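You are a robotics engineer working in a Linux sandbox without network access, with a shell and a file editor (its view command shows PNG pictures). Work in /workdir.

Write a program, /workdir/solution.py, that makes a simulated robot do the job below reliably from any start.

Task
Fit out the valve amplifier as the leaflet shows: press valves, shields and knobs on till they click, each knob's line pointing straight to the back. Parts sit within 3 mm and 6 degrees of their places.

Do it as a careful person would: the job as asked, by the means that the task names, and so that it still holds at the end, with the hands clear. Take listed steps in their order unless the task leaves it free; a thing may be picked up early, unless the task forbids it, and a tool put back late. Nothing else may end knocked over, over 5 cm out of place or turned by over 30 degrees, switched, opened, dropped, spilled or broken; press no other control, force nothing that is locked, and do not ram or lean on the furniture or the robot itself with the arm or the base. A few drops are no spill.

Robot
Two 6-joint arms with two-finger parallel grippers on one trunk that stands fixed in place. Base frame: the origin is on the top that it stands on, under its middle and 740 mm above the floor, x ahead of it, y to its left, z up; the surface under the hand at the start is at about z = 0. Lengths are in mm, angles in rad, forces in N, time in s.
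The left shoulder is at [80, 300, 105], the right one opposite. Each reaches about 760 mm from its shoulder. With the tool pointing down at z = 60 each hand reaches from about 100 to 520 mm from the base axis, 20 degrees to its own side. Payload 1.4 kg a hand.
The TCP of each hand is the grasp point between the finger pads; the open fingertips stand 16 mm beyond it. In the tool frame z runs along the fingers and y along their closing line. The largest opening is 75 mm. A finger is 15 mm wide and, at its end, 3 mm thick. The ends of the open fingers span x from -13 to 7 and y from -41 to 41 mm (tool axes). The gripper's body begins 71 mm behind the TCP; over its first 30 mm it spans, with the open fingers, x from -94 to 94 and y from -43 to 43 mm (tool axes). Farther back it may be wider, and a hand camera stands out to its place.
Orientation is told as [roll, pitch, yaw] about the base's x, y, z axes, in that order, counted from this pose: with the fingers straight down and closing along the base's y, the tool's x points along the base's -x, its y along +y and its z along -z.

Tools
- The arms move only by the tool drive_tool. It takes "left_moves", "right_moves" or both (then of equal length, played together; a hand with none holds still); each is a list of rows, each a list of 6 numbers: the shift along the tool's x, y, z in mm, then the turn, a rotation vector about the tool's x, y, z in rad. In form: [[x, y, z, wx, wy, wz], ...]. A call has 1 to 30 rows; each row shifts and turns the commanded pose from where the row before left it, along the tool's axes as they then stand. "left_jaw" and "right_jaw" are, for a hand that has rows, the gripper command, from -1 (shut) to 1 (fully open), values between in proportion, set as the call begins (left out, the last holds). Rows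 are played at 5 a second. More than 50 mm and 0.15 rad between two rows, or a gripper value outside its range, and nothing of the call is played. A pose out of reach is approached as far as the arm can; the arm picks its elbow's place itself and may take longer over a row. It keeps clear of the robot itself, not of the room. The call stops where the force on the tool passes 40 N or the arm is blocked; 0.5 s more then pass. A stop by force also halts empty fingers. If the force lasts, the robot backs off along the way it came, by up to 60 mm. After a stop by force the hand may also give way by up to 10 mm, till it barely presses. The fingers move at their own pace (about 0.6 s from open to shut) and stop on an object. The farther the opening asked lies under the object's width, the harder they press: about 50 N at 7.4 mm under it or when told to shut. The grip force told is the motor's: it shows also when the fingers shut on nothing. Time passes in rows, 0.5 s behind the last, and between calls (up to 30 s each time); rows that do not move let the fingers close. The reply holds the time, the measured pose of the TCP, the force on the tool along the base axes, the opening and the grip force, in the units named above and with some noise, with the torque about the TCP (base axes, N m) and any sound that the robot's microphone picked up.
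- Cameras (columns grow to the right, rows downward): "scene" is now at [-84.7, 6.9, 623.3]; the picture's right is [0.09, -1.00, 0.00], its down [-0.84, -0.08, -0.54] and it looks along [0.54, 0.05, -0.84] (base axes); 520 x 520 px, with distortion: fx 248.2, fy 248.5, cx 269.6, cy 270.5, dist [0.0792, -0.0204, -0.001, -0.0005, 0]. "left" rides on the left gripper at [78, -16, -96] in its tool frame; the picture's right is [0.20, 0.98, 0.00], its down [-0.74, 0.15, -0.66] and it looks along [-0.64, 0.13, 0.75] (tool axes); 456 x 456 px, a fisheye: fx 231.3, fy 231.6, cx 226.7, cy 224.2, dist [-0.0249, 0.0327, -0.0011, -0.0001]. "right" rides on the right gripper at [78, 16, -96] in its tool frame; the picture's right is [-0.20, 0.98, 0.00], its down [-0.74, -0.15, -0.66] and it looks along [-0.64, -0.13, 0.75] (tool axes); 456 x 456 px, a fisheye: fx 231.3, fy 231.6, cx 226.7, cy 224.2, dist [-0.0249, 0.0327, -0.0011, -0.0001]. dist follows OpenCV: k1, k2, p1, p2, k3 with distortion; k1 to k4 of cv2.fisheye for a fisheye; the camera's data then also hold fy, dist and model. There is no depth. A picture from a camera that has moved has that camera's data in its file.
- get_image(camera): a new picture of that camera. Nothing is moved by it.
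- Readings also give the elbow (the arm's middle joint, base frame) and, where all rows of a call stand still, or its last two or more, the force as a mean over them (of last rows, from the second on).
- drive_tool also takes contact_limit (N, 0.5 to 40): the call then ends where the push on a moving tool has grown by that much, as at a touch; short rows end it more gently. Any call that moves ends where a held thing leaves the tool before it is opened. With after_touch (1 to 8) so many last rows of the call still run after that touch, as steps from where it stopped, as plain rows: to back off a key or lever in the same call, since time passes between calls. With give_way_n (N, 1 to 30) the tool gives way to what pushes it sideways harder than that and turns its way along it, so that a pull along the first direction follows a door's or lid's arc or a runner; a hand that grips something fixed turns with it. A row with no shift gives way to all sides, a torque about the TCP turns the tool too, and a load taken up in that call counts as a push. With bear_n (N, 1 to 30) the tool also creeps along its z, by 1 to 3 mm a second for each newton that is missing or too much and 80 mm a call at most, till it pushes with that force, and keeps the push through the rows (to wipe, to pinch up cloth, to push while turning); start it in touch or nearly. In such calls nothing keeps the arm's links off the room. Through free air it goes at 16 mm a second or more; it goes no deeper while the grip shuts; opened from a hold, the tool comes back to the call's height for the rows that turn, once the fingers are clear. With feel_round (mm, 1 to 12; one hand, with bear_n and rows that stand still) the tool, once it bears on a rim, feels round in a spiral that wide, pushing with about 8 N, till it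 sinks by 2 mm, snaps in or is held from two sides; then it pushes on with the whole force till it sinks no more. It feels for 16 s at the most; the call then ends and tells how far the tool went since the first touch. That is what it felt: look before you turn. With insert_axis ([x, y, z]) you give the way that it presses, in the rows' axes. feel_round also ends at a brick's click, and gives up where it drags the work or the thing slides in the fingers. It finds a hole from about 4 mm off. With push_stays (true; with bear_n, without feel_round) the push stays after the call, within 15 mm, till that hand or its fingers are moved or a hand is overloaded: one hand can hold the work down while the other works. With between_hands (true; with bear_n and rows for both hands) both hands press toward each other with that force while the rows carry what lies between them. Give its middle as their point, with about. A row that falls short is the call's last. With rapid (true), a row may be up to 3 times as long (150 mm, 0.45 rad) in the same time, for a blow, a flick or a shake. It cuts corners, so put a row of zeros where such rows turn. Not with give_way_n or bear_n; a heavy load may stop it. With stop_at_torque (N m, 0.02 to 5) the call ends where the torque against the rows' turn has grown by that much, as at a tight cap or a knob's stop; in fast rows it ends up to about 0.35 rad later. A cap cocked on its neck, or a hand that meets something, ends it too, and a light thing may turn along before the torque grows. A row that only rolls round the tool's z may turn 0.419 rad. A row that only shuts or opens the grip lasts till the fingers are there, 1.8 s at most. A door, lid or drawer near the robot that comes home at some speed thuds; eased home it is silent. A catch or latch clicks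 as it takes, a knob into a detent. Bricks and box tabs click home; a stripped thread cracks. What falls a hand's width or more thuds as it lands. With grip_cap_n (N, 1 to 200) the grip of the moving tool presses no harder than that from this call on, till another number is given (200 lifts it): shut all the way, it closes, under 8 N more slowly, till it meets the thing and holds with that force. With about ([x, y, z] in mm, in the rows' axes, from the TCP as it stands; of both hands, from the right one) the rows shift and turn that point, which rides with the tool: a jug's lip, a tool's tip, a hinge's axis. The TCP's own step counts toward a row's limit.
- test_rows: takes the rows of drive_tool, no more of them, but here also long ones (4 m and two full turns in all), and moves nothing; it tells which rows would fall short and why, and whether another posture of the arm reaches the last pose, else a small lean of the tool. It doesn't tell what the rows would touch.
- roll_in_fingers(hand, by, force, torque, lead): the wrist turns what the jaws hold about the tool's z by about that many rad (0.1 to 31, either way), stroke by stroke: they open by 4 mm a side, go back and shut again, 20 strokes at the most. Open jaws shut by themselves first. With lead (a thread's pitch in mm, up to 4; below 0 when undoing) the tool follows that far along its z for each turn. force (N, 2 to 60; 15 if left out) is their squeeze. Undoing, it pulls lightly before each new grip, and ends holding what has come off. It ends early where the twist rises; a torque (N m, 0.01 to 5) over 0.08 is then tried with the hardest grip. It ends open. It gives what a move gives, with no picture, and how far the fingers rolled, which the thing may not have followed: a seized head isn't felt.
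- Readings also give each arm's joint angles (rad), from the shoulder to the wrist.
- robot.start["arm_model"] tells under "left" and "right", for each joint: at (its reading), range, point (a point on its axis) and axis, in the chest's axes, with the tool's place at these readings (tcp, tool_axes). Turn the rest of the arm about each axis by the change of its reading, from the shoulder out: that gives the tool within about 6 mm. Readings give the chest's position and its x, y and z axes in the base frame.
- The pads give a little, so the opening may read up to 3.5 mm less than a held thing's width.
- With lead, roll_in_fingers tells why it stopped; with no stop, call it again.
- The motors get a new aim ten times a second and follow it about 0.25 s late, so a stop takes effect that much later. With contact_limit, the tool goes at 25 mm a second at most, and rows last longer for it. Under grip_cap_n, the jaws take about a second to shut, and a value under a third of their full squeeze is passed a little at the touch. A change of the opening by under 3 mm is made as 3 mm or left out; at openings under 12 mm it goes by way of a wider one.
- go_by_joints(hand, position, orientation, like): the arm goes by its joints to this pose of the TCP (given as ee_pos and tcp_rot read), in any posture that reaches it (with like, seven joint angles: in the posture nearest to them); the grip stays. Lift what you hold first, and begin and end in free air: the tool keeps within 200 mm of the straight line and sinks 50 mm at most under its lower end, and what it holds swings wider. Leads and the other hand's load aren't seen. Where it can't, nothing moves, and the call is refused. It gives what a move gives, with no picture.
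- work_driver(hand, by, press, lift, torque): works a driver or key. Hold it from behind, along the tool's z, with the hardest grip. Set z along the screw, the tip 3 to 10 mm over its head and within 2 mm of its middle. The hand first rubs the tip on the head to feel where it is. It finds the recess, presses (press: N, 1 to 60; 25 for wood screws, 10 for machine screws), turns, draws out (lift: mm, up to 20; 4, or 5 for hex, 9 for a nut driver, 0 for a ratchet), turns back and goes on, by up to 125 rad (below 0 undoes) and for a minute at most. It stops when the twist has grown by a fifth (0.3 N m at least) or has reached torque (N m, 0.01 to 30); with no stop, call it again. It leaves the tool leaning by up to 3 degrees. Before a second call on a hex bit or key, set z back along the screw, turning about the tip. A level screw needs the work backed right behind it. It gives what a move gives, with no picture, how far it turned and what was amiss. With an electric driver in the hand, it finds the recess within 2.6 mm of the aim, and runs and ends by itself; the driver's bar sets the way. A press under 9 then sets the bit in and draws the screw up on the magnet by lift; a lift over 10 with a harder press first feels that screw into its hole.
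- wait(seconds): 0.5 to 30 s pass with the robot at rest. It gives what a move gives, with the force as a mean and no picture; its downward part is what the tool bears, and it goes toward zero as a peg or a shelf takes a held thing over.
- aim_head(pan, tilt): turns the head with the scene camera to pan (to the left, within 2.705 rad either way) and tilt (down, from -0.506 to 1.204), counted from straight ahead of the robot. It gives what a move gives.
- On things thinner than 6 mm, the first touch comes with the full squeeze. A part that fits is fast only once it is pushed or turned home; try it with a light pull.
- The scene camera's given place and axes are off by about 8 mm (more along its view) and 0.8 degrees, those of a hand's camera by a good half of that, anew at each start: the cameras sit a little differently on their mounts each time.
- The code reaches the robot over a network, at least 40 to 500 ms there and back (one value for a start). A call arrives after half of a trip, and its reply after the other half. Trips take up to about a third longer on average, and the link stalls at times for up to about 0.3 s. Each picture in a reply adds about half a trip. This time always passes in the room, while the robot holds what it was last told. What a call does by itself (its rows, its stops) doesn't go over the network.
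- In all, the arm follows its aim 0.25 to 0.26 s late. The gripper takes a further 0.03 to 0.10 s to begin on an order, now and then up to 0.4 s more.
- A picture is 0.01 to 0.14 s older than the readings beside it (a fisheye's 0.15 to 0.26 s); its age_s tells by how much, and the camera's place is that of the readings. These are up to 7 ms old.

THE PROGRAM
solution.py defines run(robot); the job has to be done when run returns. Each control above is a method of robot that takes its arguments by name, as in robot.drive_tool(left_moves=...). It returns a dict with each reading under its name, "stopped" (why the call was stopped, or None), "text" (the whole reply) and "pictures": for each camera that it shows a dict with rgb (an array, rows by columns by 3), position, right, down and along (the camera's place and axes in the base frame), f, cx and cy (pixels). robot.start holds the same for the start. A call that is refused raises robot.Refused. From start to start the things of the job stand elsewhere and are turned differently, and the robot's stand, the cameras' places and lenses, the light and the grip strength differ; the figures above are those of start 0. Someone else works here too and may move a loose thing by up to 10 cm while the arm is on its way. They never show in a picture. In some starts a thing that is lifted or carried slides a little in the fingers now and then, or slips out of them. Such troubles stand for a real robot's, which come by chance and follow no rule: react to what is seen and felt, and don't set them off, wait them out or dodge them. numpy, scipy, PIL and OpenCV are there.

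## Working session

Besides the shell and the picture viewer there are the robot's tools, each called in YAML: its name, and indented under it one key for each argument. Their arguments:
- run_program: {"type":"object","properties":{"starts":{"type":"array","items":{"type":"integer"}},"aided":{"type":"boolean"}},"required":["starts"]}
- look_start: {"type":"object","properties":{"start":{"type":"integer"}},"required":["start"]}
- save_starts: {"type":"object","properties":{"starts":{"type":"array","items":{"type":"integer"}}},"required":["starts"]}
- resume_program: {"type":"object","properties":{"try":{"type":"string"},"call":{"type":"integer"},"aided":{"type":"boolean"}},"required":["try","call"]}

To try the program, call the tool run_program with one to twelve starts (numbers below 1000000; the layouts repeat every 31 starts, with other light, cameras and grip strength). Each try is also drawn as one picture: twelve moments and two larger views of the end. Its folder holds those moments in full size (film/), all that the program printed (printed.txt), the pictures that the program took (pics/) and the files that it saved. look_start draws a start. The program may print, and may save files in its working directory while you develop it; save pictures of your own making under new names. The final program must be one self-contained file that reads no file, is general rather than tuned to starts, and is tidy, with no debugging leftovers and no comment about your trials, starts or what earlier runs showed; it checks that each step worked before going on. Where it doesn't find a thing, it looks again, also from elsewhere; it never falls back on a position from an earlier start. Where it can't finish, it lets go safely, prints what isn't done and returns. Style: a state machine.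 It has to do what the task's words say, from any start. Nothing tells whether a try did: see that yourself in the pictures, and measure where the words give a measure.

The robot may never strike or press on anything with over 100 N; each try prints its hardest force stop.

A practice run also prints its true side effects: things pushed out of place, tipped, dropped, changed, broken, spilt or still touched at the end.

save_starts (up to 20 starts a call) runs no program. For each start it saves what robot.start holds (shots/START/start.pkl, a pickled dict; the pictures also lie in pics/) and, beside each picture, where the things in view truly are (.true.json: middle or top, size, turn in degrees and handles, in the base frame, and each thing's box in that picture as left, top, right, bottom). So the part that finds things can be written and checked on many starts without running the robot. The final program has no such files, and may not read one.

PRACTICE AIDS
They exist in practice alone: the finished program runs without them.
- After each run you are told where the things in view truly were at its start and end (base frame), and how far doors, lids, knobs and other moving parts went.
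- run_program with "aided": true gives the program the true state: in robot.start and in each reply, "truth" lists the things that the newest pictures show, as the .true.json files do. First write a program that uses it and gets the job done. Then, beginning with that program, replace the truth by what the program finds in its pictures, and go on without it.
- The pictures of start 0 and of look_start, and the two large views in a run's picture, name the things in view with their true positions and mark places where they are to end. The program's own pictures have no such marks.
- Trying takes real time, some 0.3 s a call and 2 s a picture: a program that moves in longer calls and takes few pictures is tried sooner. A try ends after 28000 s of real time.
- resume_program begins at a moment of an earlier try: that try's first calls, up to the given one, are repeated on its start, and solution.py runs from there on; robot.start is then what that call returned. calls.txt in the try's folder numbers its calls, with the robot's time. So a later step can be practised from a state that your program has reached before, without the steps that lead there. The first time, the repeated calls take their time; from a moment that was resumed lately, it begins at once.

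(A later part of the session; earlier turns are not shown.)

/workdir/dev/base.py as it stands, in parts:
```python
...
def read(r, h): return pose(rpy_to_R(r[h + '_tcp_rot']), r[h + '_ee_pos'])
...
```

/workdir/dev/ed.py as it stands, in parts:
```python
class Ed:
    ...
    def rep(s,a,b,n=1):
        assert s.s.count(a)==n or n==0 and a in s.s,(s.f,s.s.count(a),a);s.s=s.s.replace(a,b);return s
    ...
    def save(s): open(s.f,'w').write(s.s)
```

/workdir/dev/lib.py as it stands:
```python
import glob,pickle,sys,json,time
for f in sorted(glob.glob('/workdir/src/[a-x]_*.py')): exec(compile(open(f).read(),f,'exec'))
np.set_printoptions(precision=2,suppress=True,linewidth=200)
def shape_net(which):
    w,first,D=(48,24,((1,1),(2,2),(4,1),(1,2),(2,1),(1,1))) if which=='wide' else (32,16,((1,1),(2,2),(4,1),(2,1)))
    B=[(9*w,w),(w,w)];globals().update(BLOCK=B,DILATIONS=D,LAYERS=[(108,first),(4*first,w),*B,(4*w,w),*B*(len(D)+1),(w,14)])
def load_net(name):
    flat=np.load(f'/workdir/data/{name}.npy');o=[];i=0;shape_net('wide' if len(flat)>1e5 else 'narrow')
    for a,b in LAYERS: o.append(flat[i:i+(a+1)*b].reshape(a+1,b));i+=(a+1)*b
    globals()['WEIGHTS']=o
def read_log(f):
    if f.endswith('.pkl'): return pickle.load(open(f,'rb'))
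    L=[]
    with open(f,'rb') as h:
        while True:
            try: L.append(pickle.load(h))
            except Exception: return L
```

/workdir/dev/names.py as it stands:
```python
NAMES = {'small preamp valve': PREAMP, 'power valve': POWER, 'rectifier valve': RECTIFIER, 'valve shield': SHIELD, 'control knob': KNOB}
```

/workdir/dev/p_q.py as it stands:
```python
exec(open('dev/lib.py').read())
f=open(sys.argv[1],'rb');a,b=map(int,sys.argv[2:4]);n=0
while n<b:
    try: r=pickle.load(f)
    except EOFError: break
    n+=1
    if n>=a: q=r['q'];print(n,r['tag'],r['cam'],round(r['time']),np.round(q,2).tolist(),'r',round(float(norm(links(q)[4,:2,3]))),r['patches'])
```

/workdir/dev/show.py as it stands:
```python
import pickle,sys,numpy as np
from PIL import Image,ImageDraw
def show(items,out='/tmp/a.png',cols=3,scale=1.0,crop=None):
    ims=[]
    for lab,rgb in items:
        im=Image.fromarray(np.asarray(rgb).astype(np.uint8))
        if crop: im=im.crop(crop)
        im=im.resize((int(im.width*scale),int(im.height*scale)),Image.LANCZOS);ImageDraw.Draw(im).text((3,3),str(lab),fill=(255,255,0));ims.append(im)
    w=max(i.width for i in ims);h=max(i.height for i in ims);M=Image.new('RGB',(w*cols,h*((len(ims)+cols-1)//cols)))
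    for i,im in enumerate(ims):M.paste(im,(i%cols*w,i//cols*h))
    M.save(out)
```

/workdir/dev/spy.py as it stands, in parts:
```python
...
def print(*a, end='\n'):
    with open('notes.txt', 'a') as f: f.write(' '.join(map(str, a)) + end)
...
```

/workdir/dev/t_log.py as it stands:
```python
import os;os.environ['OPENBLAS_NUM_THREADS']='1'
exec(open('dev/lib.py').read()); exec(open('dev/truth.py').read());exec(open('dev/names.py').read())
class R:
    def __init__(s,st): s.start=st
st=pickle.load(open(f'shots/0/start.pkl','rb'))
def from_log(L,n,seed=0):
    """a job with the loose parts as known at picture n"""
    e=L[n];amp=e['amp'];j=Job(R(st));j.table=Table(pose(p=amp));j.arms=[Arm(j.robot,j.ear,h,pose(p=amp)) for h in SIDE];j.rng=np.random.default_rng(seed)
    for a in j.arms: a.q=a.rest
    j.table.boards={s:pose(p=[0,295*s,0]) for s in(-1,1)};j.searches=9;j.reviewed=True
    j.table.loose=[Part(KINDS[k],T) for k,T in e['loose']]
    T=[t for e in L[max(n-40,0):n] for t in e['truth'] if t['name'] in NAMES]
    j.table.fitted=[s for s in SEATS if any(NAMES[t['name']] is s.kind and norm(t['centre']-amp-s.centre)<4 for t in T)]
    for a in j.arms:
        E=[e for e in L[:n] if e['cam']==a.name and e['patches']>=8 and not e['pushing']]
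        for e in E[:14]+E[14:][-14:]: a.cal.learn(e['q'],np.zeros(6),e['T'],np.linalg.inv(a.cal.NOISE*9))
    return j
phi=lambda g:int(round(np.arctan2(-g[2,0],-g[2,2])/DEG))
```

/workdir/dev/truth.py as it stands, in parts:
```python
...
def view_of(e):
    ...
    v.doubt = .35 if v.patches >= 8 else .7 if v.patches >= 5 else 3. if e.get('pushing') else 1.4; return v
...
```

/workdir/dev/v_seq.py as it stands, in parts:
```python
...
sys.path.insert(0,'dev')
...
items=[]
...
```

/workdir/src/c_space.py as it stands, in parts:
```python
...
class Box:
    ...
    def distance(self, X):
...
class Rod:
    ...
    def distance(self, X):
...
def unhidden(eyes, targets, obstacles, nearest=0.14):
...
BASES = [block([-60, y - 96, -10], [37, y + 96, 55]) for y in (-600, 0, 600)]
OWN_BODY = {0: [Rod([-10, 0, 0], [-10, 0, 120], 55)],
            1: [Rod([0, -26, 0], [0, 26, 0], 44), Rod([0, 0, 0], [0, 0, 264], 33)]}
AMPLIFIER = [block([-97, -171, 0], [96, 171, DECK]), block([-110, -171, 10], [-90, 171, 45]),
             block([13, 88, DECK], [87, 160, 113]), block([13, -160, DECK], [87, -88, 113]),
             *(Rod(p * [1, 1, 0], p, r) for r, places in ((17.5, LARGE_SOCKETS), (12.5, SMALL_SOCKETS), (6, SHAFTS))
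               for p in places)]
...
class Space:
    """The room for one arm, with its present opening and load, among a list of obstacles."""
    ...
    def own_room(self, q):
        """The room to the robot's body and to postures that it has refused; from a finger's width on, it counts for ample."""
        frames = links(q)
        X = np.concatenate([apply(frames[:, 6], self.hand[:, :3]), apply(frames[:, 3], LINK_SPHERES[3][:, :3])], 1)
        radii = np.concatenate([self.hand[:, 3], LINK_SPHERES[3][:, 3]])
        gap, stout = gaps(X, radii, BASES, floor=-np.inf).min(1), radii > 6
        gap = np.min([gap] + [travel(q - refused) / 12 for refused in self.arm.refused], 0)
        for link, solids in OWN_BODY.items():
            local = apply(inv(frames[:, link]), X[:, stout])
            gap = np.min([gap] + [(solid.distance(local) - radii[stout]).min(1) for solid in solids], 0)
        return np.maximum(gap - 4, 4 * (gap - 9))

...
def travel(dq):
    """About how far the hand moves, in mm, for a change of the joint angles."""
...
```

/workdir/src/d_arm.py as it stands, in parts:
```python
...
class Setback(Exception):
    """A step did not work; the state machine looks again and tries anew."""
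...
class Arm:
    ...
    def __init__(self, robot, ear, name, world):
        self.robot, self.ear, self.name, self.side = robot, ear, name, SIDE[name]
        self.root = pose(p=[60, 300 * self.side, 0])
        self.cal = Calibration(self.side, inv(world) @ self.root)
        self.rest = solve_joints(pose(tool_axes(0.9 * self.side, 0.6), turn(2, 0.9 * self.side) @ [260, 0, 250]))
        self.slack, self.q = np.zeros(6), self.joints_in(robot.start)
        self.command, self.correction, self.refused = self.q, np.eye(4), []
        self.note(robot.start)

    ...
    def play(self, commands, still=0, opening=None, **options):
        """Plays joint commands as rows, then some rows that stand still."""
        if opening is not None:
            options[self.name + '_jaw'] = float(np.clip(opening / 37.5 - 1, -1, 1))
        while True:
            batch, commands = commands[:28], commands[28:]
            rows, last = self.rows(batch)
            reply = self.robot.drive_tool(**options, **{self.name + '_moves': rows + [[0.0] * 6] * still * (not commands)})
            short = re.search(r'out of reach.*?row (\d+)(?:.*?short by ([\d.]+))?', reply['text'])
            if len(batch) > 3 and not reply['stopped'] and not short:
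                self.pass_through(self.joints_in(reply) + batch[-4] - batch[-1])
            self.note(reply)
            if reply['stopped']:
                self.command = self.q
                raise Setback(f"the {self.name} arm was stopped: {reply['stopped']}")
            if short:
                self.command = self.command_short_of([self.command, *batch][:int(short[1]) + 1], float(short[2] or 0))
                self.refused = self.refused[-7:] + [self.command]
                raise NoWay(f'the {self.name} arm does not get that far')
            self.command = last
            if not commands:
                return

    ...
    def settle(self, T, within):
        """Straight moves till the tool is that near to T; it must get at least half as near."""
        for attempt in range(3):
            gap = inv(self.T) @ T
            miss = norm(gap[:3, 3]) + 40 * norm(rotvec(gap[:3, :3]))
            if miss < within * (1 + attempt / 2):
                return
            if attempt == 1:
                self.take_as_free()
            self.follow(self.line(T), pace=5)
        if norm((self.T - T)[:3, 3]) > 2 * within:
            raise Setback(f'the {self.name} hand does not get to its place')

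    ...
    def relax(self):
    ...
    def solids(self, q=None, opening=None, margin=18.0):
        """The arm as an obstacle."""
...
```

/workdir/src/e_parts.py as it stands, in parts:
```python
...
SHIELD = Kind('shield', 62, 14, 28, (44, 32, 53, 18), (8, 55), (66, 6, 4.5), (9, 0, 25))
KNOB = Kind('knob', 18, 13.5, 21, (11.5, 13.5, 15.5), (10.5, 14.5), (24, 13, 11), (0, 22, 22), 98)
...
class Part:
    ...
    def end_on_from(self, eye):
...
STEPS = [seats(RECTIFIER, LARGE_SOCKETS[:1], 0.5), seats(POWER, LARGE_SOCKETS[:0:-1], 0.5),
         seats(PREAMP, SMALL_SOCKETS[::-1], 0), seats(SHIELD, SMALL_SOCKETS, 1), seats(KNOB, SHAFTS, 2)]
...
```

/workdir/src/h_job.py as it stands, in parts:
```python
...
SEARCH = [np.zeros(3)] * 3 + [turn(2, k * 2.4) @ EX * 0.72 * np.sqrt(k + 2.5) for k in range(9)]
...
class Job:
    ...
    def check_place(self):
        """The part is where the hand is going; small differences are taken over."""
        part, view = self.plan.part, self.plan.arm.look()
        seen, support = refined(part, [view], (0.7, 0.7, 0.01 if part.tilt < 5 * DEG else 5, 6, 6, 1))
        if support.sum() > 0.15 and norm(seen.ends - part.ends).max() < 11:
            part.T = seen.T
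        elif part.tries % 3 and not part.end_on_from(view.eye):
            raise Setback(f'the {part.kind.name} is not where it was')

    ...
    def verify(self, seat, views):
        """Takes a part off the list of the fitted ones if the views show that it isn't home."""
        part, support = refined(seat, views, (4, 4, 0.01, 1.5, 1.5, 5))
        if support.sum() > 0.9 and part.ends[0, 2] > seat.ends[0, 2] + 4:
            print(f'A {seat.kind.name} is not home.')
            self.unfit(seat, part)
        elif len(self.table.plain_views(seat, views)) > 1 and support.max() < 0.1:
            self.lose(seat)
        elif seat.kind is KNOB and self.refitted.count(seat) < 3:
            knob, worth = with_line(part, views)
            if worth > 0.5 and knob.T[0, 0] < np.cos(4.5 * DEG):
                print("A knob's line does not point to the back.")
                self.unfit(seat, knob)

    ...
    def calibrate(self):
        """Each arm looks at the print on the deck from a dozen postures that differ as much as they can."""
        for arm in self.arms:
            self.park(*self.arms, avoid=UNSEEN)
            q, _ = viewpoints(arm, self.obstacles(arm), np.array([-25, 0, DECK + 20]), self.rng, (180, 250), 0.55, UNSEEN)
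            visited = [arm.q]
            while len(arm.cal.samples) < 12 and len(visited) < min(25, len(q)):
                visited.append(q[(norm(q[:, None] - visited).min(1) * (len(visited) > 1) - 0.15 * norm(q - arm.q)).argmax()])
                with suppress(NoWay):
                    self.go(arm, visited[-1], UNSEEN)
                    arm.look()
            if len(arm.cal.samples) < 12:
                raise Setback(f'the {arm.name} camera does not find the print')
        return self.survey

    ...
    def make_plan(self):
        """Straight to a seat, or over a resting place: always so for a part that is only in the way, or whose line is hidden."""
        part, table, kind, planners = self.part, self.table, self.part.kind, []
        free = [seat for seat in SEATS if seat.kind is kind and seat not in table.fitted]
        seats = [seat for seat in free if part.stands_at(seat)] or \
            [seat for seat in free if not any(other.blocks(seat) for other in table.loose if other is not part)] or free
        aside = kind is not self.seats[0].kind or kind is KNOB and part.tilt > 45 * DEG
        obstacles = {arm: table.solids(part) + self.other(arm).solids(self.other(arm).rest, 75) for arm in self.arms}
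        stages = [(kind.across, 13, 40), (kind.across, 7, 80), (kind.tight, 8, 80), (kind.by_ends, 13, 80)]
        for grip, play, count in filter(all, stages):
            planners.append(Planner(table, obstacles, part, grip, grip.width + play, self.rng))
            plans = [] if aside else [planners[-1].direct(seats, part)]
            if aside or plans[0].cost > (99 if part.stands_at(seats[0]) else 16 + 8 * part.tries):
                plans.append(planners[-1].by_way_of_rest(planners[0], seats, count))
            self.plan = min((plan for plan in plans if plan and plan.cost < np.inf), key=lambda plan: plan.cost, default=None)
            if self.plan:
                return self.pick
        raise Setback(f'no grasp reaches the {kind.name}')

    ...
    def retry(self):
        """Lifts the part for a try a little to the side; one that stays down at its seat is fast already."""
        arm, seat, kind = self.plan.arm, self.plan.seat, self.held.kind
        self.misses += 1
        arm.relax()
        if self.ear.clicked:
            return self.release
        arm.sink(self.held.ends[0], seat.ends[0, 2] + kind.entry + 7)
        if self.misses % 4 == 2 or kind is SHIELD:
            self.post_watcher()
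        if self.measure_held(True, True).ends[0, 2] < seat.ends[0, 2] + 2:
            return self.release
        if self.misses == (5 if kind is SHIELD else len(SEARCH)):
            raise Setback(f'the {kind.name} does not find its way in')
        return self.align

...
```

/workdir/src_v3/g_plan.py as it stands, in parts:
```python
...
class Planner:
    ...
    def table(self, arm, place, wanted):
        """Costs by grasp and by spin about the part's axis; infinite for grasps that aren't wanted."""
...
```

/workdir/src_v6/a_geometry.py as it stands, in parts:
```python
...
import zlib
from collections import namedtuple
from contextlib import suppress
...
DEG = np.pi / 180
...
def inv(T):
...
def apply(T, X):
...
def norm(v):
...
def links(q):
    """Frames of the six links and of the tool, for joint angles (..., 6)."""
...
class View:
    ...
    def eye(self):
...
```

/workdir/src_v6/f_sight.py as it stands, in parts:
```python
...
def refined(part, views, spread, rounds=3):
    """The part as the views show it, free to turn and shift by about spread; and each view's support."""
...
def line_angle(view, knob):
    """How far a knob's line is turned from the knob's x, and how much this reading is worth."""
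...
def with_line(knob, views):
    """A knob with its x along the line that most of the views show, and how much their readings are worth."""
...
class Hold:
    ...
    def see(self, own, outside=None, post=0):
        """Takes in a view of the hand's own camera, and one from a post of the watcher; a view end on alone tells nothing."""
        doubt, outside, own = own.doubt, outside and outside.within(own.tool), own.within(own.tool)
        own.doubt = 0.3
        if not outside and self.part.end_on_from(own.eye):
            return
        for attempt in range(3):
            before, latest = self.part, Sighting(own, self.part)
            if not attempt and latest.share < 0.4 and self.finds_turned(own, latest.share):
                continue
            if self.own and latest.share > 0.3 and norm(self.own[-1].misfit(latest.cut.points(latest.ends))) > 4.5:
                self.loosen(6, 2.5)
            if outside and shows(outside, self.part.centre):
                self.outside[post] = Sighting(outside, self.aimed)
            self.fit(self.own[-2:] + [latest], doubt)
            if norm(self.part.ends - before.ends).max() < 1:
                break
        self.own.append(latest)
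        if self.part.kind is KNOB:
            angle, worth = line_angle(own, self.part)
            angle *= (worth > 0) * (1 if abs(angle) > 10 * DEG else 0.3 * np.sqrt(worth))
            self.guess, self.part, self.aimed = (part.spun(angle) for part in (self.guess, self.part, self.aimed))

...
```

View /tmp/a.png

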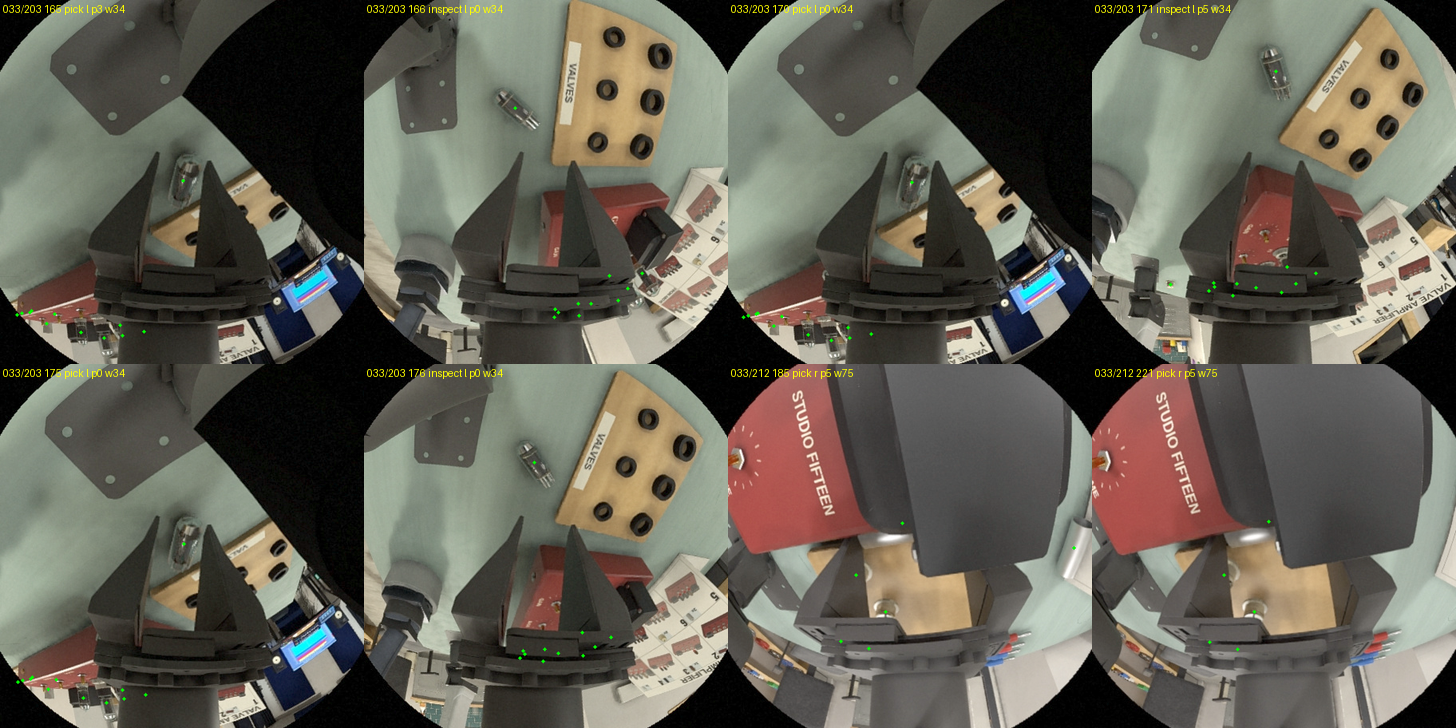

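```bash
cd /workdir; cat > /tmp/q.py <<'E'
exec(open('dev/lib.py').read())
class A: refused=[]
for side,q,op in [(1,[-1.18,-0.29,0.94,1.05,0.27,-0.55],34),(1,[-1.21, -0.27, 0.94, 1.03, 0.3, -0.59],34),(1,[-1.16, -0.26, 0.93, 1.02, 0.26, -0.56],34),(1,[-0.38, 0.12, 0.75, 1.14, -0.22, 0.43],34),(1,[-0.97, 0.07, 0.82, 1.15, 0.28, -0.45],34),(1,[-0.59, 0.07, 0.85, 1.2, 0.39, 0.45],34)]:
    a=A();a.side=side;a.opening=op;s=Space(a,[]);q=np.array([q]);F=links(q)[0]
    X=apply(F[6],s.hand[:,:3]);r=s.hand[:,3];print(q,s.own_room(q))
    for name,sol,T in [('base',b,np.eye(4)) for b in BASES]+[((l,i),sol,F[l]) for l,S in OWN_BODY.items() for i,sol in enumerate(S)]:
        Y=apply(inv(T),X);d=sol.distance(Y)-r;k=d.argmin()
        if d[k]<30: print('   ',name,d[k].round(1),s.hand[k],Y[k])
E
python3 /tmp/q.py; python3 dev/p_q.py data/033_start203.log 164 188;  python3 dev/v_seq.py 033/203:164,169,174,179,184,185,186,187
```

```text
[[-1.18 -0.29  0.94  1.05  0.27 -0.55]] [10.95]
    base 11.7 [  1.5 -20.5   0.    3.5] [  48.59 -105.89   17.85]
    (0, 0) 15.3 [  82.  -17. -104.   21.] [ 58.12 -60.82 115.99]
    (1, 0) 13.8 [  82.  -17. -104.   21.] [ 39.67 -60.82  -0.37]
    (1, 1) 18.6 [  82.  -17. -104.   21.] [ 39.67 -60.82  -0.37]
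[[-1.21 -0.27  0.94  1.03  0.3  -0.59]] [24.22]
    base 16.4 [  1.5 -20.5   0.    3.5] [  50.87 -110.22   14.38]
    (0, 0) 20.6 [  82.  -17. -104.   21.] [ 64.02 -62.05 109.51]
    (1, 0) 15.1 [  82.  -17. -104.   21.] [ 43.63 -62.05  -7.4 ]
    (1, 1) 22.5 [  82.  -17. -104.   21.] [ 43.63 -62.05  -7.4 ]
[[-1.16 -0.26  0.93  1.02  0.26 -0.56]] [26.69]
    base 19.4 [  2.5 -19.5  10.    2.5] [  53.86 -109.91    5.31]
    (0, 0) 22.4 [  82.  -17. -104.   21.] [ 65.95 -62.58 112.62]
    (1, 0) 15.7 [  82.  -17. -104.   21.] [ 46.36 -62.58  -4.45]
    (1, 1) 24.1 [  82.  -17. -104.   21.] [ 46.36 -62.58  -4.45]
[[-0.38  0.12  0.75  1.14 -0.22  0.43]] [4.92]
    (0, 0) 26.2 [  82.  -17. -104.   21.] [ 84.61  22.58 140.92]
    (1, 0) 8.9 [  82.  -17. -104.   21.] [59.85 22.58 43.39]
    (1, 1) 10.0 [  82.  -17. -104.   21.] [59.85 22.58 43.39]
[[-0.97  0.07  0.82  1.15  0.28 -0.45]] [3.77]
    base 20.5 [ -4. -26. -31.   9.] [ 66.27 -99.94  34.87]
    (0, 0) 23.6 [  82.  -17. -104.   21.] [ 75.4  -50.17 127.01]
    (1, 0) 7.8 [  82.  -17. -104.   21.] [ 53.72 -50.17  25.83]
    (1, 1) 19.5 [  82.  -17. -104.   21.] [ 53.72 -50.17  25.83]
[[-0.59  0.07  0.85  1.2   0.39  0.45]] [50.55]
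    (1, 0) 29.2 [ -6.5 -28.5 -43.   11.5] [ 77.47  38.23 -29.2 ]
    (1, 1) 21.6 [  82.  -17. -104.   21.] [45.77 60.22 71.79]
164 inspect left 997 [-0.69, -0.21, 0.72, 1.27, 0.3, -1.65] r 193 0
165 pick left 1004 [-1.3, -0.35, 0.81, 1.21, 0.3, -0.62] r 169 6
166 pick left 1008 [-1.2, -0.32, 0.94, 1.05, 0.27, -0.56] r 165 3
167 inspect left 1026 [-1.29, -0.22, 0.63, 1.22, 0.26, 0.35] r 207 0
168 inspect left 1031 [-1.26, -0.29, 0.7, 1.2, 0.45, -1.35] r 190 7
169 inspect left 1040 [-0.82, -0.02, 0.58, 1.28, -0.22, 1.44] r 236 8
170 pick left 1050 [-1.3, -0.35, 0.81, 1.21, 0.3, -0.61] r 169 5
171 pick left 1054 [-1.2, -0.3, 0.94, 1.04, 0.27, -0.55] r 167 0
172 inspect left 1069 [-1.23, -0.24, 0.6, 1.14, 0.22, -0.02] r 213 5
173 inspect left 1074 [-0.67, -0.35, 0.67, 1.22, -0.29, 1.52] r 183 8
174 inspect left 1084 [-0.34, -0.17, 0.69, 1.31, 0.14, -1.7] r 199 0
175 pick left 1092 [-1.35, -0.32, 0.8, 1.22, 0.32, -0.66] r 173 5
176 pick left 1096 [-1.23, -0.3, 0.93, 1.04, 0.29, -0.58] r 167 0
177 inspect left 1112 [-1.19, -0.36, 0.66, 1.2, 0.15, 0.26] r 184 0
178 inspect left 1118 [-1.01, -0.28, 0.76, 1.16, 0.43, -1.28] r 187 3
179 inspect left 1128 [-1.28, -0.2, 0.76, 1.16, -0.16, 1.51] r 196 0
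180 pick left 1139 [-1.27, -0.32, 0.79, 1.2, 0.31, -0.6] r 175 6
181 pick left 1143 [-1.19, -0.29, 0.94, 1.0, 0.27, -0.55] r 169 0
182 inspect left 1158 [-1.19, -0.14, 0.69, 1.11, 0.11, 0.21] r 217 0
183 inspect left 1164 [-0.76, -0.15, 0.57, 1.32, -0.34, 1.71] r 217 13
184 inspect left 1168 [0.08, -0.22, 0.75, 1.24, -0.51, 1.25] r 189 0
185 pick left 1179 [-1.28, -0.32, 0.8, 1.22, 0.3, -0.69] r 173 7
186 pick left 1183 [-1.2, -0.3, 0.95, 1.01, 0.3, -0.59] r 167 0
187 lift left 1193 [-1.18, -0.28, 0.94, 1.02, 0.31, -0.59] r 170 0
188 lift left 1196 [-1.17, -0.31, 0.87, 1.13, 0.35, -0.57] r 170 5
```

```bash
cd /workdir; cat > dev/t_yaw.py <<'E'
exec(open('dev/t_log.py').read());ALL=[]
for f in sys.argv[1:]:
    L=read_log(f);idx=[i for i,e in enumerate(L) if e['tag']=='review'][-4:]
    if not idx: continue
    views=[view_of(L[i]) for i in idx];amp=L[-1]['amp'];out=[]
    for seat in STEPS[-1]:
        ts=[t for i in idx for t in L[i]['truth'] if t['name']=='control knob' and norm(t['centre']-amp-seat.centre)<4]
        if not ts: continue
        part,sup=refined(seat,views,(4,4,.01,1.5,1.5,5));k,w=with_line(part,views);y=np.arctan2(k.T[1,0],k.T[0,0])/DEG;true=ts[-1]['yaw']+90
        k2,w2=with_line(seat,views);y2=np.arctan2(k2.T[1,0],k2.T[0,0])/DEG
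        ALL.append((y-true,w,y2-true,w2));out.append(f'{y:.1f}/{true:.0f}(w{w:.1f})')
    print(f[5:],*out)
A=np.array(ALL);print(np.percentile(abs(A[:,0]),[50,90,99,100]),np.percentile(A[:,1],[0,5,50]),np.percentile(abs(A[:,2]),[50,90,99,100]))
E
python3 dev/t_yaw.py data/032*.log > /tmp/1.txt & python3 dev/t_yaw.py data/033*.log; wait; cat /tmp/1.txt; cat > /tmp/q.py <<'E'
exec(open('dev/t_log.py').read())
L=read_log(sys.argv[1])
for i in range(int(sys.argv[2]),int(sys.argv[3])):
    e=L[i];ts=[t for t in e['truth'] if t['name']=='control knob'];v=view_of(e)
    if e['held'] and e['held'][2]==e['cam']:
        p=Part(KNOB,e['tool']@e['held'][1]);t=min(ts,key=lambda t:norm(t['centre']-e['amp']-p.centre));a,w=line_angle(v,p)
        print(i,e['tag'],e['patches'],'est yaw',round(np.arctan2(p.T[1,0],p.T[0,0])/DEG,1),'true',t['yaw']+90,'tilt',round(p.tilt/DEG),t['tilt'],'line',round(a/DEG,1),round(w,2),(p.centre-t['centre']+e['amp']).round(1))
    else: print(i,e['tag'],e['cam'],e['patches'])
E
python3 /tmp/q.py data/033_start212.log 254 274;  python3 /tmp/q.py data/032_start181.log 424 470
```

```text
033_start186.log -0.7/0(w1.2) 0.5/1(w1.6) -0.1/0(w2.1) 0.7/0(w1.7)
033_start188.log 1.2/0(w1.4) 0.2/0(w2.3) -0.3/-1(w1.7) -0.1/0(w1.2)
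033_start190.log -0.8/0(w1.2) -1.2/-2(w1.2) -0.0/0(w1.7) 0.1/-1(w1.4)
033_start191.log 1.7/1(w1.1) 1.6/1(w0.7) 0.2/0(w1.3) -0.1/-1(w1.3)
033_start192.log 1.0/0(w1.2) -0.4/0(w1.9) -0.6/0(w1.5) -2.0/-2(w1.2)
033_start194.log 0.2/0(w1.3) -1.7/-1(w1.1) 0.7/0(w1.5) 0.3/1(w1.2)
033_start196.log -0.7/0(w1.2) 0.3/0(w1.3) 0.0/0(w1.7) 0.1/0(w1.3)
033_start197.log -0.8/-1(w1.7) -0.3/0(w1.8) -2.1/-2(w1.7) 0.5/0(w1.5)
033_start203.log -0.3/0(w1.1) 0.0/0(w1.2) -1.4/-2(w1.8) 2.3/0(w1.2)
033_start209.log -2.7/-2(w1.5) -0.3/0(w1.1) -0.3/-1(w1.1) -0.5/0(w1.2)
033_start212.log -3.9/-5(w1.0) -0.5/0(w1.5) -0.2/0(w2.3) 0.4/1(w1.5)
033_start215.log 2.0/1(w1.3) -2.1/-1(w1.3) -3.8/-3(w2.0) -1.3/-1(w1.2)
[0.57 1.04 1.78 2.26] [0.71 1.08 1.29] [0.43 0.97 1.66 2.12]
032_start155.log 0.6/1(w1.3) 1.0/0(w1.1) -1.5/-2(w1.3) -0.6/0(w1.3)
032_start156.log 0.1/0(w1.3) 0.2/0(w1.2) 0.6/0(w1.0) 1.3/1(w1.2)
032_start157.log 2.2/2(w1.4) -0.1/-1(w1.9) -1.2/-1(w1.8) -0.7/0(w1.2)
032_start158.log -0.4/0(w1.2) -1.2/-1(w1.5) 0.5/1(w1.4) 1.2/1(w1.3)
032_start162.log -0.2/0(w1.4) -0.5/0(w1.5) -1.2/-1(w1.5) 1.2/1(w1.2)
032_start164.log 0.3/1(w1.0) -1.8/-2(w1.8) 1.1/1(w2.4) 2.9/2(w1.3)
032_start165.log -1.0/-1(w1.2) -1.6/-2(w0.8) 0.3/0(w1.6) -0.6/0(w1.2)
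032_start178.log 1.2/1(w1.2) -0.6/-1(w1.1) 0.1/0(w1.8) -0.4/0(w1.2)
032_start179.log 0.3/0(w1.3) 1.3/1(w1.6) -0.7/-1(w1.6) -0.2/0(w1.7)
032_start181.log -0.1/0(w0.9) 1.4/2(w1.5) -1.4/-1(w1.9) 1.3/1(w1.4)
032_start184.log -0.0/1(w1.1) 1.0/1(w1.3) -0.1/0(w1.6) 0.3/0(w1.4)
[0.31 0.69 1.02 1.03] [0.81 0.97 1.31] [0.3  0.83 1.1  1.12]
254 inspect right 18
255 inspect right 3
256 pick right 4
257 pick right 0
258 lift 0 est yaw -0.1 true 0.0 tilt 0 0 line 3.1 0.23 [ 0.  -0.4 -0.1]
259 lift 0 est yaw 0.3 true 0.0 tilt 1 1 line 2.9 0.24 [-0.5 -0.3  0.5]
260 line_up 11 est yaw -0.3 true -2.0 tilt 0 2 line -0.0 0.24 [-0.1 -0.8  0.4]
261 line_up left 10
262 align 11 est yaw -0.1 true -9.0 tilt 1 1 line -8.8 0.24 [ 0.2 -0.6  0.2]
263 align left 9
264 align 10 est yaw -1.3 true -9.0 tilt 1 1 line -9.1 0.24 [ 0.3 -0.5  1. ]
265 align left 10
266 align 11 est yaw 0.0 true -7.0 tilt 2 1 line -6.5 0.24 [0.2 0.5 1. ]
267 align left 10
268 press 11 est yaw -0.9 true -7.0 tilt 1 3 line -6.4 0.24 [-0.2  0.6  0.3]
269 press left 8
270 release right 10
271 release left 16
272 inspect right 0
273 inspect right 4
424 inspect right 0
425 pick right 15
426 pick right 7
427 lift 8 est yaw 69.4 true 70.0 tilt 0 1 line 1.4 0.11 [ 1.8  0.7 -0.2]
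428 lift 12 est yaw 69.8 true 70.0 tilt 1 1 line 1.8 0.12 [ 2.2  0.9 -0.2]
429 line_up 16 est yaw -0.1 true 0.0 tilt 0 1 line 1.7 0.12 [ 1.  -1.  -0.7]
430 line_up left 9
431 align 12 est yaw -0.2 true 0.0 tilt 2 2 line 1.4 0.12 [ 1.  -0.5 -0.4]
432 align left 9
433 align 10 est yaw 0.1 true 0.0 tilt 3 2 line 2.0 0.13 [ 0.5 -0.8  0.3]
434 align left 10
435 align 10 est yaw 0.4 true 0.0 tilt 3 2 line 1.9 0.13 [ 0.3 -0.7  0.6]
436 align left 9
437 align 12 est yaw 0.5 true 0.0 tilt 3 2 line 0.6 0.13 [ 0.5 -0.9 -0.2]
438 align left 10
439 press 11 est yaw 0.9 true 0.0 tilt 3 2 line 4.5 0.14 [ 0.5 -1.  -0.1]
440 press left 8
441 retry 11 est yaw 1.6 true 0.0 tilt 6 1 line 3.7 0.19 [ 0.3 -0.4  0.2]
442 retry left 8
443 align 11 est yaw 0.2 true -2.0 tilt 2 5 line 4.2 0.18 [-0.3 -0.4  0.8]
444 align left 9
445 align 12 est yaw 0.8 true -2.0 tilt 3 5 line 4.6 0.19 [ 0.3 -0.4  0.2]
446 align left 9
447 align 14 est yaw 0.1 true -4.0 tilt 2 7 line 5.0 0.2 [ 0.3 -0.6  0.2]
448 align left 9
449 align 13 est yaw 0.8 true -4.0 tilt 2 7 line 3.9 0.21 [ 1.2 -1.1  0.1]
450 align left 9
451 press 11 est yaw 1.4 true -4.0 tilt 1 7 line 1.0 0.2 [ 0.7 -0.9 -0.8]
452 press left 9
453 retry 14 est yaw 0.8 true -5.0 tilt 5 7 line 4.2 0.27 [ 0.7 -1.2 -0.2]
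454 retry left 14
455 align 12 est yaw 0.1 true -6.0 tilt 2 9 line 2.2 0.23 [-0.6 -0.6  0.6]
456 align left 13
457 align 12 est yaw 0.5 true -6.0 tilt 2 9 line 1.6 0.25 [ 0.1 -0.2  0.7]
458 align left 13
459 press 10 est yaw 0.7 true -6.0 tilt 1 9 line 0.4 0.23 [-0.3 -0.7 -0.2]
460 press left 13
461 retry 12 est yaw 0.7 true -6.0 tilt 2 9 line 0.5 0.22 [-0.1  0.4  0.1]
462 retry left 13
463 align 12 est yaw -0.1 true -7.0 tilt 2 8 line 1.0 0.22 [-0.9 -0.2  0.8]
464 align left 13
465 align 12 est yaw -0.0 true -7.0 tilt 2 8 line -0.3 0.22 [-0.6 -0.1  1.1]
466 align left 13
467 press 12 est yaw -0.1 true -7.0 tilt 2 8 line -1.7 0.22 [-0.9  0.5  0.6]
468 press left 11
469 release right 14
```

```bash
cd /workdir; python3 - <<'E'
exec(open('dev/ed.py').read())
c=Ed('src/c_space.py')
c.rep("1: [Rod([0, -26, 0], [0, 26, 0], 44), Rod([0, 0, 0], [0, 0, 264], 33)]}","1: [Rod([0, -36, 0], [0, 36, 0], 46), Rod([0, 0, 0], [0, 0, 264], 35)]}")
c.rep("and to postures that it has refused;","and to postures that it has failed to reach;")
c.rep("[travel(q - refused) / 12 for refused in self.arm.refused]","[travel(q - failed) / 12 for failed in self.arm.unreached]")
c.save()
d=Ed('src/d_arm.py')
d.rep("self.command, self.correction, self.refused = self.q, np.eye(4), []","self.command, self.correction, self.unreached = self.q, np.eye(4), deque(maxlen=8)")
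d.rep("self.refused = self.refused[-7:] + [self.command]","self.unreached.append(self.command)")
d.rep('''            raise Setback(f'the {self.name} hand does not get to its place')''','''            self.unreached.append(self.q)
            raise Setback(f'the {self.name} hand does not get to its place')''')
d.save()
a=Ed('src/a_geometry.py');a.rep("from collections import namedtuple","from collections import deque, namedtuple");a.save()
f=Ed('src/f_sight.py')
f.rep("angle *= (worth > 0) * (1 if abs(angle) > 10 * DEG else 0.3 * np.sqrt(worth))","angle *= (worth > 0) * np.clip(np.square(angle / (10 * DEG)), 0.3 * np.sqrt(worth), 1)")
f.save()
h=Ed('h')
h.rep("        elif part.tries % 3 and not part.end_on_from(view.eye):","        elif part.tries % 3 and not part.end_on_from(view.eye) and unhidden(view.eye, part.centre, self.table.solids(part)):")
h.rep("np.cos(4.5 * DEG)","np.cos(3.6 * DEG)")
h.rep('''        self.misses += 1
        arm.relax()
''','''        self.misses += 1
        with suppress(Setback):
            arm.relax()
''')
h.rep('''        raise Setback(f'no grasp reaches the {kind.name}')''','''        for arm in self.arms:
            arm.unreached.clear()
        raise Setback(f'no grasp reaches the {kind.name}')''')
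h.rep("self.misses == (5 if kind is SHIELD else len(SEARCH))","self.misses == (6 if kind in (SHIELD, KNOB) else len(SEARCH))")
h.save()
E
python3 - <<'E'
exec(open('/workdir/dev/lib.py').read())
print(unhidden(np.array([0,0,300.]),np.array([0,300,20.]),AMPLIFIER))
E
(timeout 560 python3 dev/t_plan.py 72 10 41 103 17 48 79 110 23 54 85 116 2 33 64 95 > /tmp/p1.txt 2>&1 &  timeout 560 python3 dev/t_plan.py 26 57 88 119 29 60 91 122 9 40 71 102 8 39 70 101 > /tmp/p2.txt 2>&1; wait); cat /tmp/p1.txt /tmp/p2.txt | sed 's/ shiL([^)]*)//g'
```

```text
[ True]
72: powL(l11@38) [pre [-154.  352.   10.] NONE] [pre [-154.  352.   10.] NONE] [pre [-154.  352.   10.] NONE] 5 legs 7 10s
10: powL(l10@38) preL(l22@-123 rest90 narrow) preL(l14@56) 13 legs 16 32s
41: powL(l22@60 weak19) preL(l21@60 narrow) 13 legs 18 24s
103: powL(l22@60 weak19) [pre [-154.  352.   10.] NONE] [pre [-154.  352.   10.] NONE] [pre [-154.  352.   10.] NONE] 5 legs 8 13s
17: preL(l14@60) preL(r29@-68 rest90) preL(r15@60) 13 legs 15 22s
48: preL(l14@56) preL(l27@-105 rest90) preL(l14@56) 13 legs 18 34s
79: preL(l14@60) preL(r29@-68 rest90) preL(r14@56) 13 legs 15 23s
110: preL(l13@52) preL(l25@-105 rest90) preL(l16@56) kno(r13@-30 rest0) 13 legs 21 38s
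23: preL(r25@112 rest90) preL(r14@52) 13 legs 18 36s
54: preL(r24@-68 rest90) preL(r15@60) 13 legs 17 29s
85: preL(r27@112 rest90) preL(r15@60) 13 legs 19 38s
116: preL(r24@-68 rest90) preL(r15@60) 13 legs 17 30s
2: preL(r32@-60 rest90) preL(r16@60) 13 legs 18 32s
33: preL(r31@135 rest90) preL(r16@56) [shi [  59. -188.   14.] NONE] 13 legs 20 41s
64: preL(r32@-60 rest90) preL(r16@56) 13 legs 18 33s
95: preL(r31@128 rest90) preL(r14@56) [shi [  59. -188.   14.] NONE] [shi [159. -14.  14.] NONE] 7 legs 13 42s
26: preL(l23@52) 13 legs 16 21s
57: preL(l36@-128 rest90) preL(l22@52) 13 legs 18 25s
88: preL(l23@52) 13 legs 16 23s
119: preL(l31@-126 rest90 narrow) preL(l24@52) 13 legs 18 38s
29: preL(l25@-112 rest90) preL(l14@56) 13 legs 15 24s
60: preL(r20@60) 13 legs 14 19s
91: preL(r31@-112 rest90) preL(r14@56) 13 legs 16 24s
122: preL(r20@60) 13 legs 14 22s
9: preL(l37@-120 rest90) preL(l23@52) knoL(r7@7) 13 legs 17 30s
40: preL(r34@-68 rest90) preL(r18@60) knoL(r21@-7) 13 legs 17 28s
71: preL(l34@-120 rest90) preL(l23@52) knoL(r7@7) 13 legs 17 30s
102: preL(r29@-68 rest90) preL(r15@56) knoL(r9@-7) 13 legs 17 31s
8: preL(l11@45) preL(l20@90 rest90) preL(l15@56) 13 legs 18 28s
39: preL(l15@64) preL(l20@-105 rest90) preL(l14@56) 13 legs 18 27s
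70: preL(l11@45) preL(l20@75 rest90) preL(l15@60) 13 legs 20 40s
101: preL(l14@64) preL(l20@-105 rest90) preL(l14@56) 13 legs 18 32s
```

```bash
cd /workdir && ls && ls runs | tail -5 && wc -l src/*.py && cat build.py && cat src/c_space.py
```

```text
build.py
data
dev
kin.py
lst.py
mont.py
pics
runs
sets
shots
solution.py
src
src_v0
src_v1
src_v2
src_v3
src_v4
src_v5
src_v6
start0
033_start197
033_start203
033_start209
033_start212
033_start215
   239 src/a_geometry.py
   212 src/b_amp.py
   178 src/c_space.py
   276 src/d_arm.py
   118 src/e_parts.py
   232 src/f_sight.py
   134 src/f_table.py
   202 src/g_plan.py
   543 src/h_job.py
  1328 src/w_weights.py
  3462 total
import glob,sys
parts=[open(f).read() for f in sorted(glob.glob('/workdir/src/[a-x]_*.py'))]
for f in sys.argv[1:]: parts.append(open(f).read())
open('/workdir/solution.py','w').write(''.join(parts))
compile(''.join(parts),'solution.py','exec')


# ---------------------------------------------------------------- free space

def spheres(radius, *spans):
    """Spheres (x, y, z, radius) on a grid; each span is a number or (first, last, count)."""
    axes = [np.linspace(*span) if isinstance(span, tuple) else [span] for span in spans]
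    return np.stack(np.meshgrid(*axes, [radius]), -1).reshape(-1, 4)


# A finger's slices along the tool's z: z, back edge, thickness.
FINGER_SLICES = [(14, -10, 4), (10, -15, 5), (5, -19, 6), (0, -23, 7), (-6, -27, 9), (-13, -33, 11), (-21, -39, 14),
                 (-31, -48, 18), (-43, -58, 23)]
FINGER = np.concatenate([spheres(t / 2, (5 - t / 2, back + t / 2, 4), t / 2, z) for z, back, t in FINGER_SLICES])
PALM = np.concatenate([spheres(16, (-12, -88, 4), (-32, 32, 4), -67), spheres(32, -44, 0, (-95, -170, 4)),
                       spheres(18, -82, 0, -90)])
# Spheres that ride on the links, by link.
LINK_SPHERES = {0: spheres(48, (0, 20, 2), 0, (45, 105, 2)), 1: spheres(42, 0, 0, (50, 264, 6)),
                2: np.concatenate([spheres(36, (20, 200, 6), 0, 58), spheres(42, 245, 0, 60)]),
                3: np.concatenate([spheres(35, 74, 0, (0, 70, 3)), spheres(35, 35, 0, 45)])}


def hand_spheres(side, opening):
    finger = FINGER + [0, opening / 2, 0, 0]
    slider = spheres(15, (-10, -55, 3), opening / 2 + 12, -62)
    camera = np.concatenate([spheres(21, 82, -17 * side, -104), spheres(10, (55, -5, 5), -8 * side, -114)])
    return np.concatenate([finger, finger * [1, -1, 1, 1], slider, slider * [1, -1, 1, 1], PALM, camera])


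class Box:
    def __init__(self, T, half):
        self.T, self.half, self.centre, self.reach = T, np.asarray(half, float), T[:3, 3], norm(np.asarray(half))

    def distance(self, X):
        d = np.abs((X - self.centre) @ self.T[:3, :3]) - self.half
        return norm(np.maximum(d, 0)) + np.minimum(d.max(-1), 0)


def block(low, high):
    return Box(pose(p=np.add(low, high) / 2), np.subtract(high, low) / 2)


class Rod:
    def __init__(self, start, end, radius):
        self.centre, self.axis, self.half = np.add(start, end) / 2, unit(np.subtract(end, start)), norm(np.subtract(end, start)) / 2
        self.radius, self.reach = radius, np.hypot(self.half, radius)

    def distance(self, X):
        d = X - self.centre
        along = d @ self.axis
        out, over = np.sqrt(np.maximum(np.square(d).sum(-1) - along ** 2, 0)) - self.radius, np.abs(along) - self.half
        return np.hypot(np.maximum(out, 0), np.maximum(over, 0)) + np.minimum(np.maximum(out, over), 0)


class Cluster:
    def __init__(self, balls):
        self.points, self.radii, self.centre = balls[:, :3], balls[:, 3], balls[:, :3].mean(0)
        self.reach = (norm(self.points - self.centre) + self.radii).max()

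    def distance(self, X):
        square = np.square(X).sum(1)[:, None] - 2 * X @ self.points.T + np.square(self.points).sum(1)
        return (np.sqrt(square.clip(0)) - self.radii).min(1)


def placed_cluster(T, balls, margin=0.0):
    return Cluster(np.column_stack([apply(T, balls[:, :3]), balls[:, 3] + margin]))


def gaps(X, radii, obstacles, far=30.0, floor=0.0):
    """How far each of the spheres with centres X (..., 3) stays from the obstacles and the table, up to far."""
    flat, radii = X.reshape(-1, 3), np.broadcast_to(radii, X.shape[:-1]).ravel()
    gap, square = np.minimum(flat[:, 2] - floor - radii, far), np.square(flat).sum(1)
    low, high = flat.min(0), flat.max(0)
    for obstacle in obstacles:
        c = obstacle.centre
        if norm(c - c.clip(low, high)) < obstacle.reach + far + 50:
            near = np.flatnonzero(square - 2 * flat @ c + c @ c < np.square(far + radii + obstacle.reach))
            gap[near] = np.minimum(gap[near], obstacle.distance(flat[near]) - radii[near])
    return gap.reshape(X.shape[:-1])


def unhidden(eyes, targets, obstacles, nearest=0.14):
    return gaps(targets + (eyes - targets) * np.geomspace(nearest, 0.8, 20)[:, None, None], 0, obstacles).min(0) > 1


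# What the robot keeps a hand clear of, by its readings: the arms' bases and, by link, the hand's own arm.
BASES = [block([-60, y - 96, -10], [37, y + 96, 55]) for y in (-600, 0, 600)]
OWN_BODY = {0: [Rod([-10, 0, 0], [-10, 0, 120], 55)],
            1: [Rod([0, -36, 0], [0, 36, 0], 46), Rod([0, 0, 0], [0, 0, 264], 35)]}
AMPLIFIER = [block([-97, -171, 0], [96, 171, DECK]), block([-110, -171, 10], [-90, 171, 45]),
             block([13, 88, DECK], [87, 160, 113]), block([13, -160, DECK], [87, -88, 113]),
             *(Rod(p * [1, 1, 0], p, r) for r, places in ((17.5, LARGE_SOCKETS), (12.5, SMALL_SOCKETS), (6, SHAFTS))
               for p in places)]
LEAFLET = Box(pose(turn(1, 19 * DEG), [266, 0, 130]), [6, 300, 146])
LEADS = [block([120, -535, 0], [197, -406, 14]), block([-35, -535, 0], [120, -410, 4])]


class Space:
    """The room for one arm, with its present opening and load, among a list of obstacles."""

    def __init__(self, arm, obstacles, opening=None, load=None):
        self.arm, self.obstacles = arm, obstacles
        self.hand = hand_spheres(arm.side, arm.opening if opening is None else opening)
        if load is not None:
            self.hand = np.concatenate([self.hand, load])

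    def own_room(self, q):
        """The room to the robot's body and to postures that it has failed to reach; from a finger's width on, it counts for ample."""
        frames = links(q)
        X = np.concatenate([apply(frames[:, 6], self.hand[:, :3]), apply(frames[:, 3], LINK_SPHERES[3][:, :3])], 1)
        radii = np.concatenate([self.hand[:, 3], LINK_SPHERES[3][:, 3]])
        gap, stout = gaps(X, radii, BASES, floor=-np.inf).min(1), radii > 6
        gap = np.min([gap] + [travel(q - failed) / 12 for failed in self.arm.unreached], 0)
        for link, solids in OWN_BODY.items():
            local = apply(inv(frames[:, link]), X[:, stout])
            gap = np.min([gap] + [(solid.distance(local) - radii[stout]).min(1) for solid in solids], 0)
        return np.maximum(gap - 4, 4 * (gap - 9))

    def gaps(self, q):
        """For joint angles (n, 6): the gaps of the hand's spheres, and the least of the links' and on the robot's body."""
        frames = self.arm.cal.frames(q)
        room = [gaps(apply(frames[:, link], LINK_SPHERES[link][:, :3]), LINK_SPHERES[link][:, 3], self.obstacles).min(1)
                for link in (1, 2, 3)]
        return gaps(apply(frames[:, 6], self.hand[:, :3]), self.hand[:, 3], self.obstacles), np.min(room + [self.own_room(q)], 0)

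    def clearances(self, q):
        """The room of the fingers, of the rest of the hand with its load, of the links, and within the joints' ranges."""
        hand, room = self.gaps(q)
        return np.column_stack([hand[:, :2 * len(FINGER)].min(1), hand[:, 2 * len(FINGER):].min(1), room, 400 * joint_margin(q)])

    def route(self, start, goal, rng, margin=14.0):
        """Joint angles from start to goal with straight, clear ways between them, or None."""
        ends = np.array([start, goal])
        at_ends = self.clearances(ends)

        def free(q):
            wanted = (at_ends - 0.5 + 0.08 * travel(q[:, None] - ends)[..., None]).min(1).clip(max=margin)
            return (self.clearances(q) > wanted).all(1)

        def open_way(a, b):
            q = np.linspace(a, b, int(travel(b - a) / 14) + 2)
            return free(q[len(q) // 8::4]).all() and free(q).all()

        if open_way(start, goal):
            return [start, goal]
        trees = [[start]], [[goal]]
        for attempt in range(300):
            spread = min(0.15 + attempt / 100, 1.0) * np.array([0.5, 0.6, 0.6, 1, 0.7, 0.7])
            side = attempt % 2
            centre = trees[side][rng.integers(len(trees[side]))][-1] if attempt % 6 > 3 else \
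                start + rng.uniform(-0.1, 1.1) * (goal - start)
            choices = centre + spread * (rng.normal(size=(6, 6)) - [0, 0.5, 0.5, 0, 0, 0])
            for q in choices[free(choices)][:1]:
                nearest = [min(tree, key=lambda way: travel(way[-1] - q)) for tree in trees]
                linked = [open_way(way[-1], q) for way in nearest]
                if all(linked):
                    return shortened(nearest[0] + [q] + nearest[1][::-1], open_way, rng)
                for tree, way, reached in zip(trees, nearest, linked):
                    if reached:
                        tree.append(way + [q])
        return None


def travel(dq):
    """About how far the hand moves, in mm, for a change of the joint angles."""
    return norm(dq * [400, 400, 400, 250, 180, 130])


def shortened(way, open_way, rng):
    for _ in range(12):
        if len(way) < 3:
            break
        i, j = np.sort(rng.choice(len(way) - 1, 2, replace=False))
        a, b = (way[k] + rng.choice([end, rng.random()]) * (way[k + 1] - way[k]) for k, end in ((i, 0), (j, 1)))
        if open_way(a, b):
            way = way[:i + 1] + [a, b] + way[j + 1:]
            way = way[:1] + [q for before, q in zip(way, way[1:]) if travel(q - before) > 1e-6]
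    return way
```

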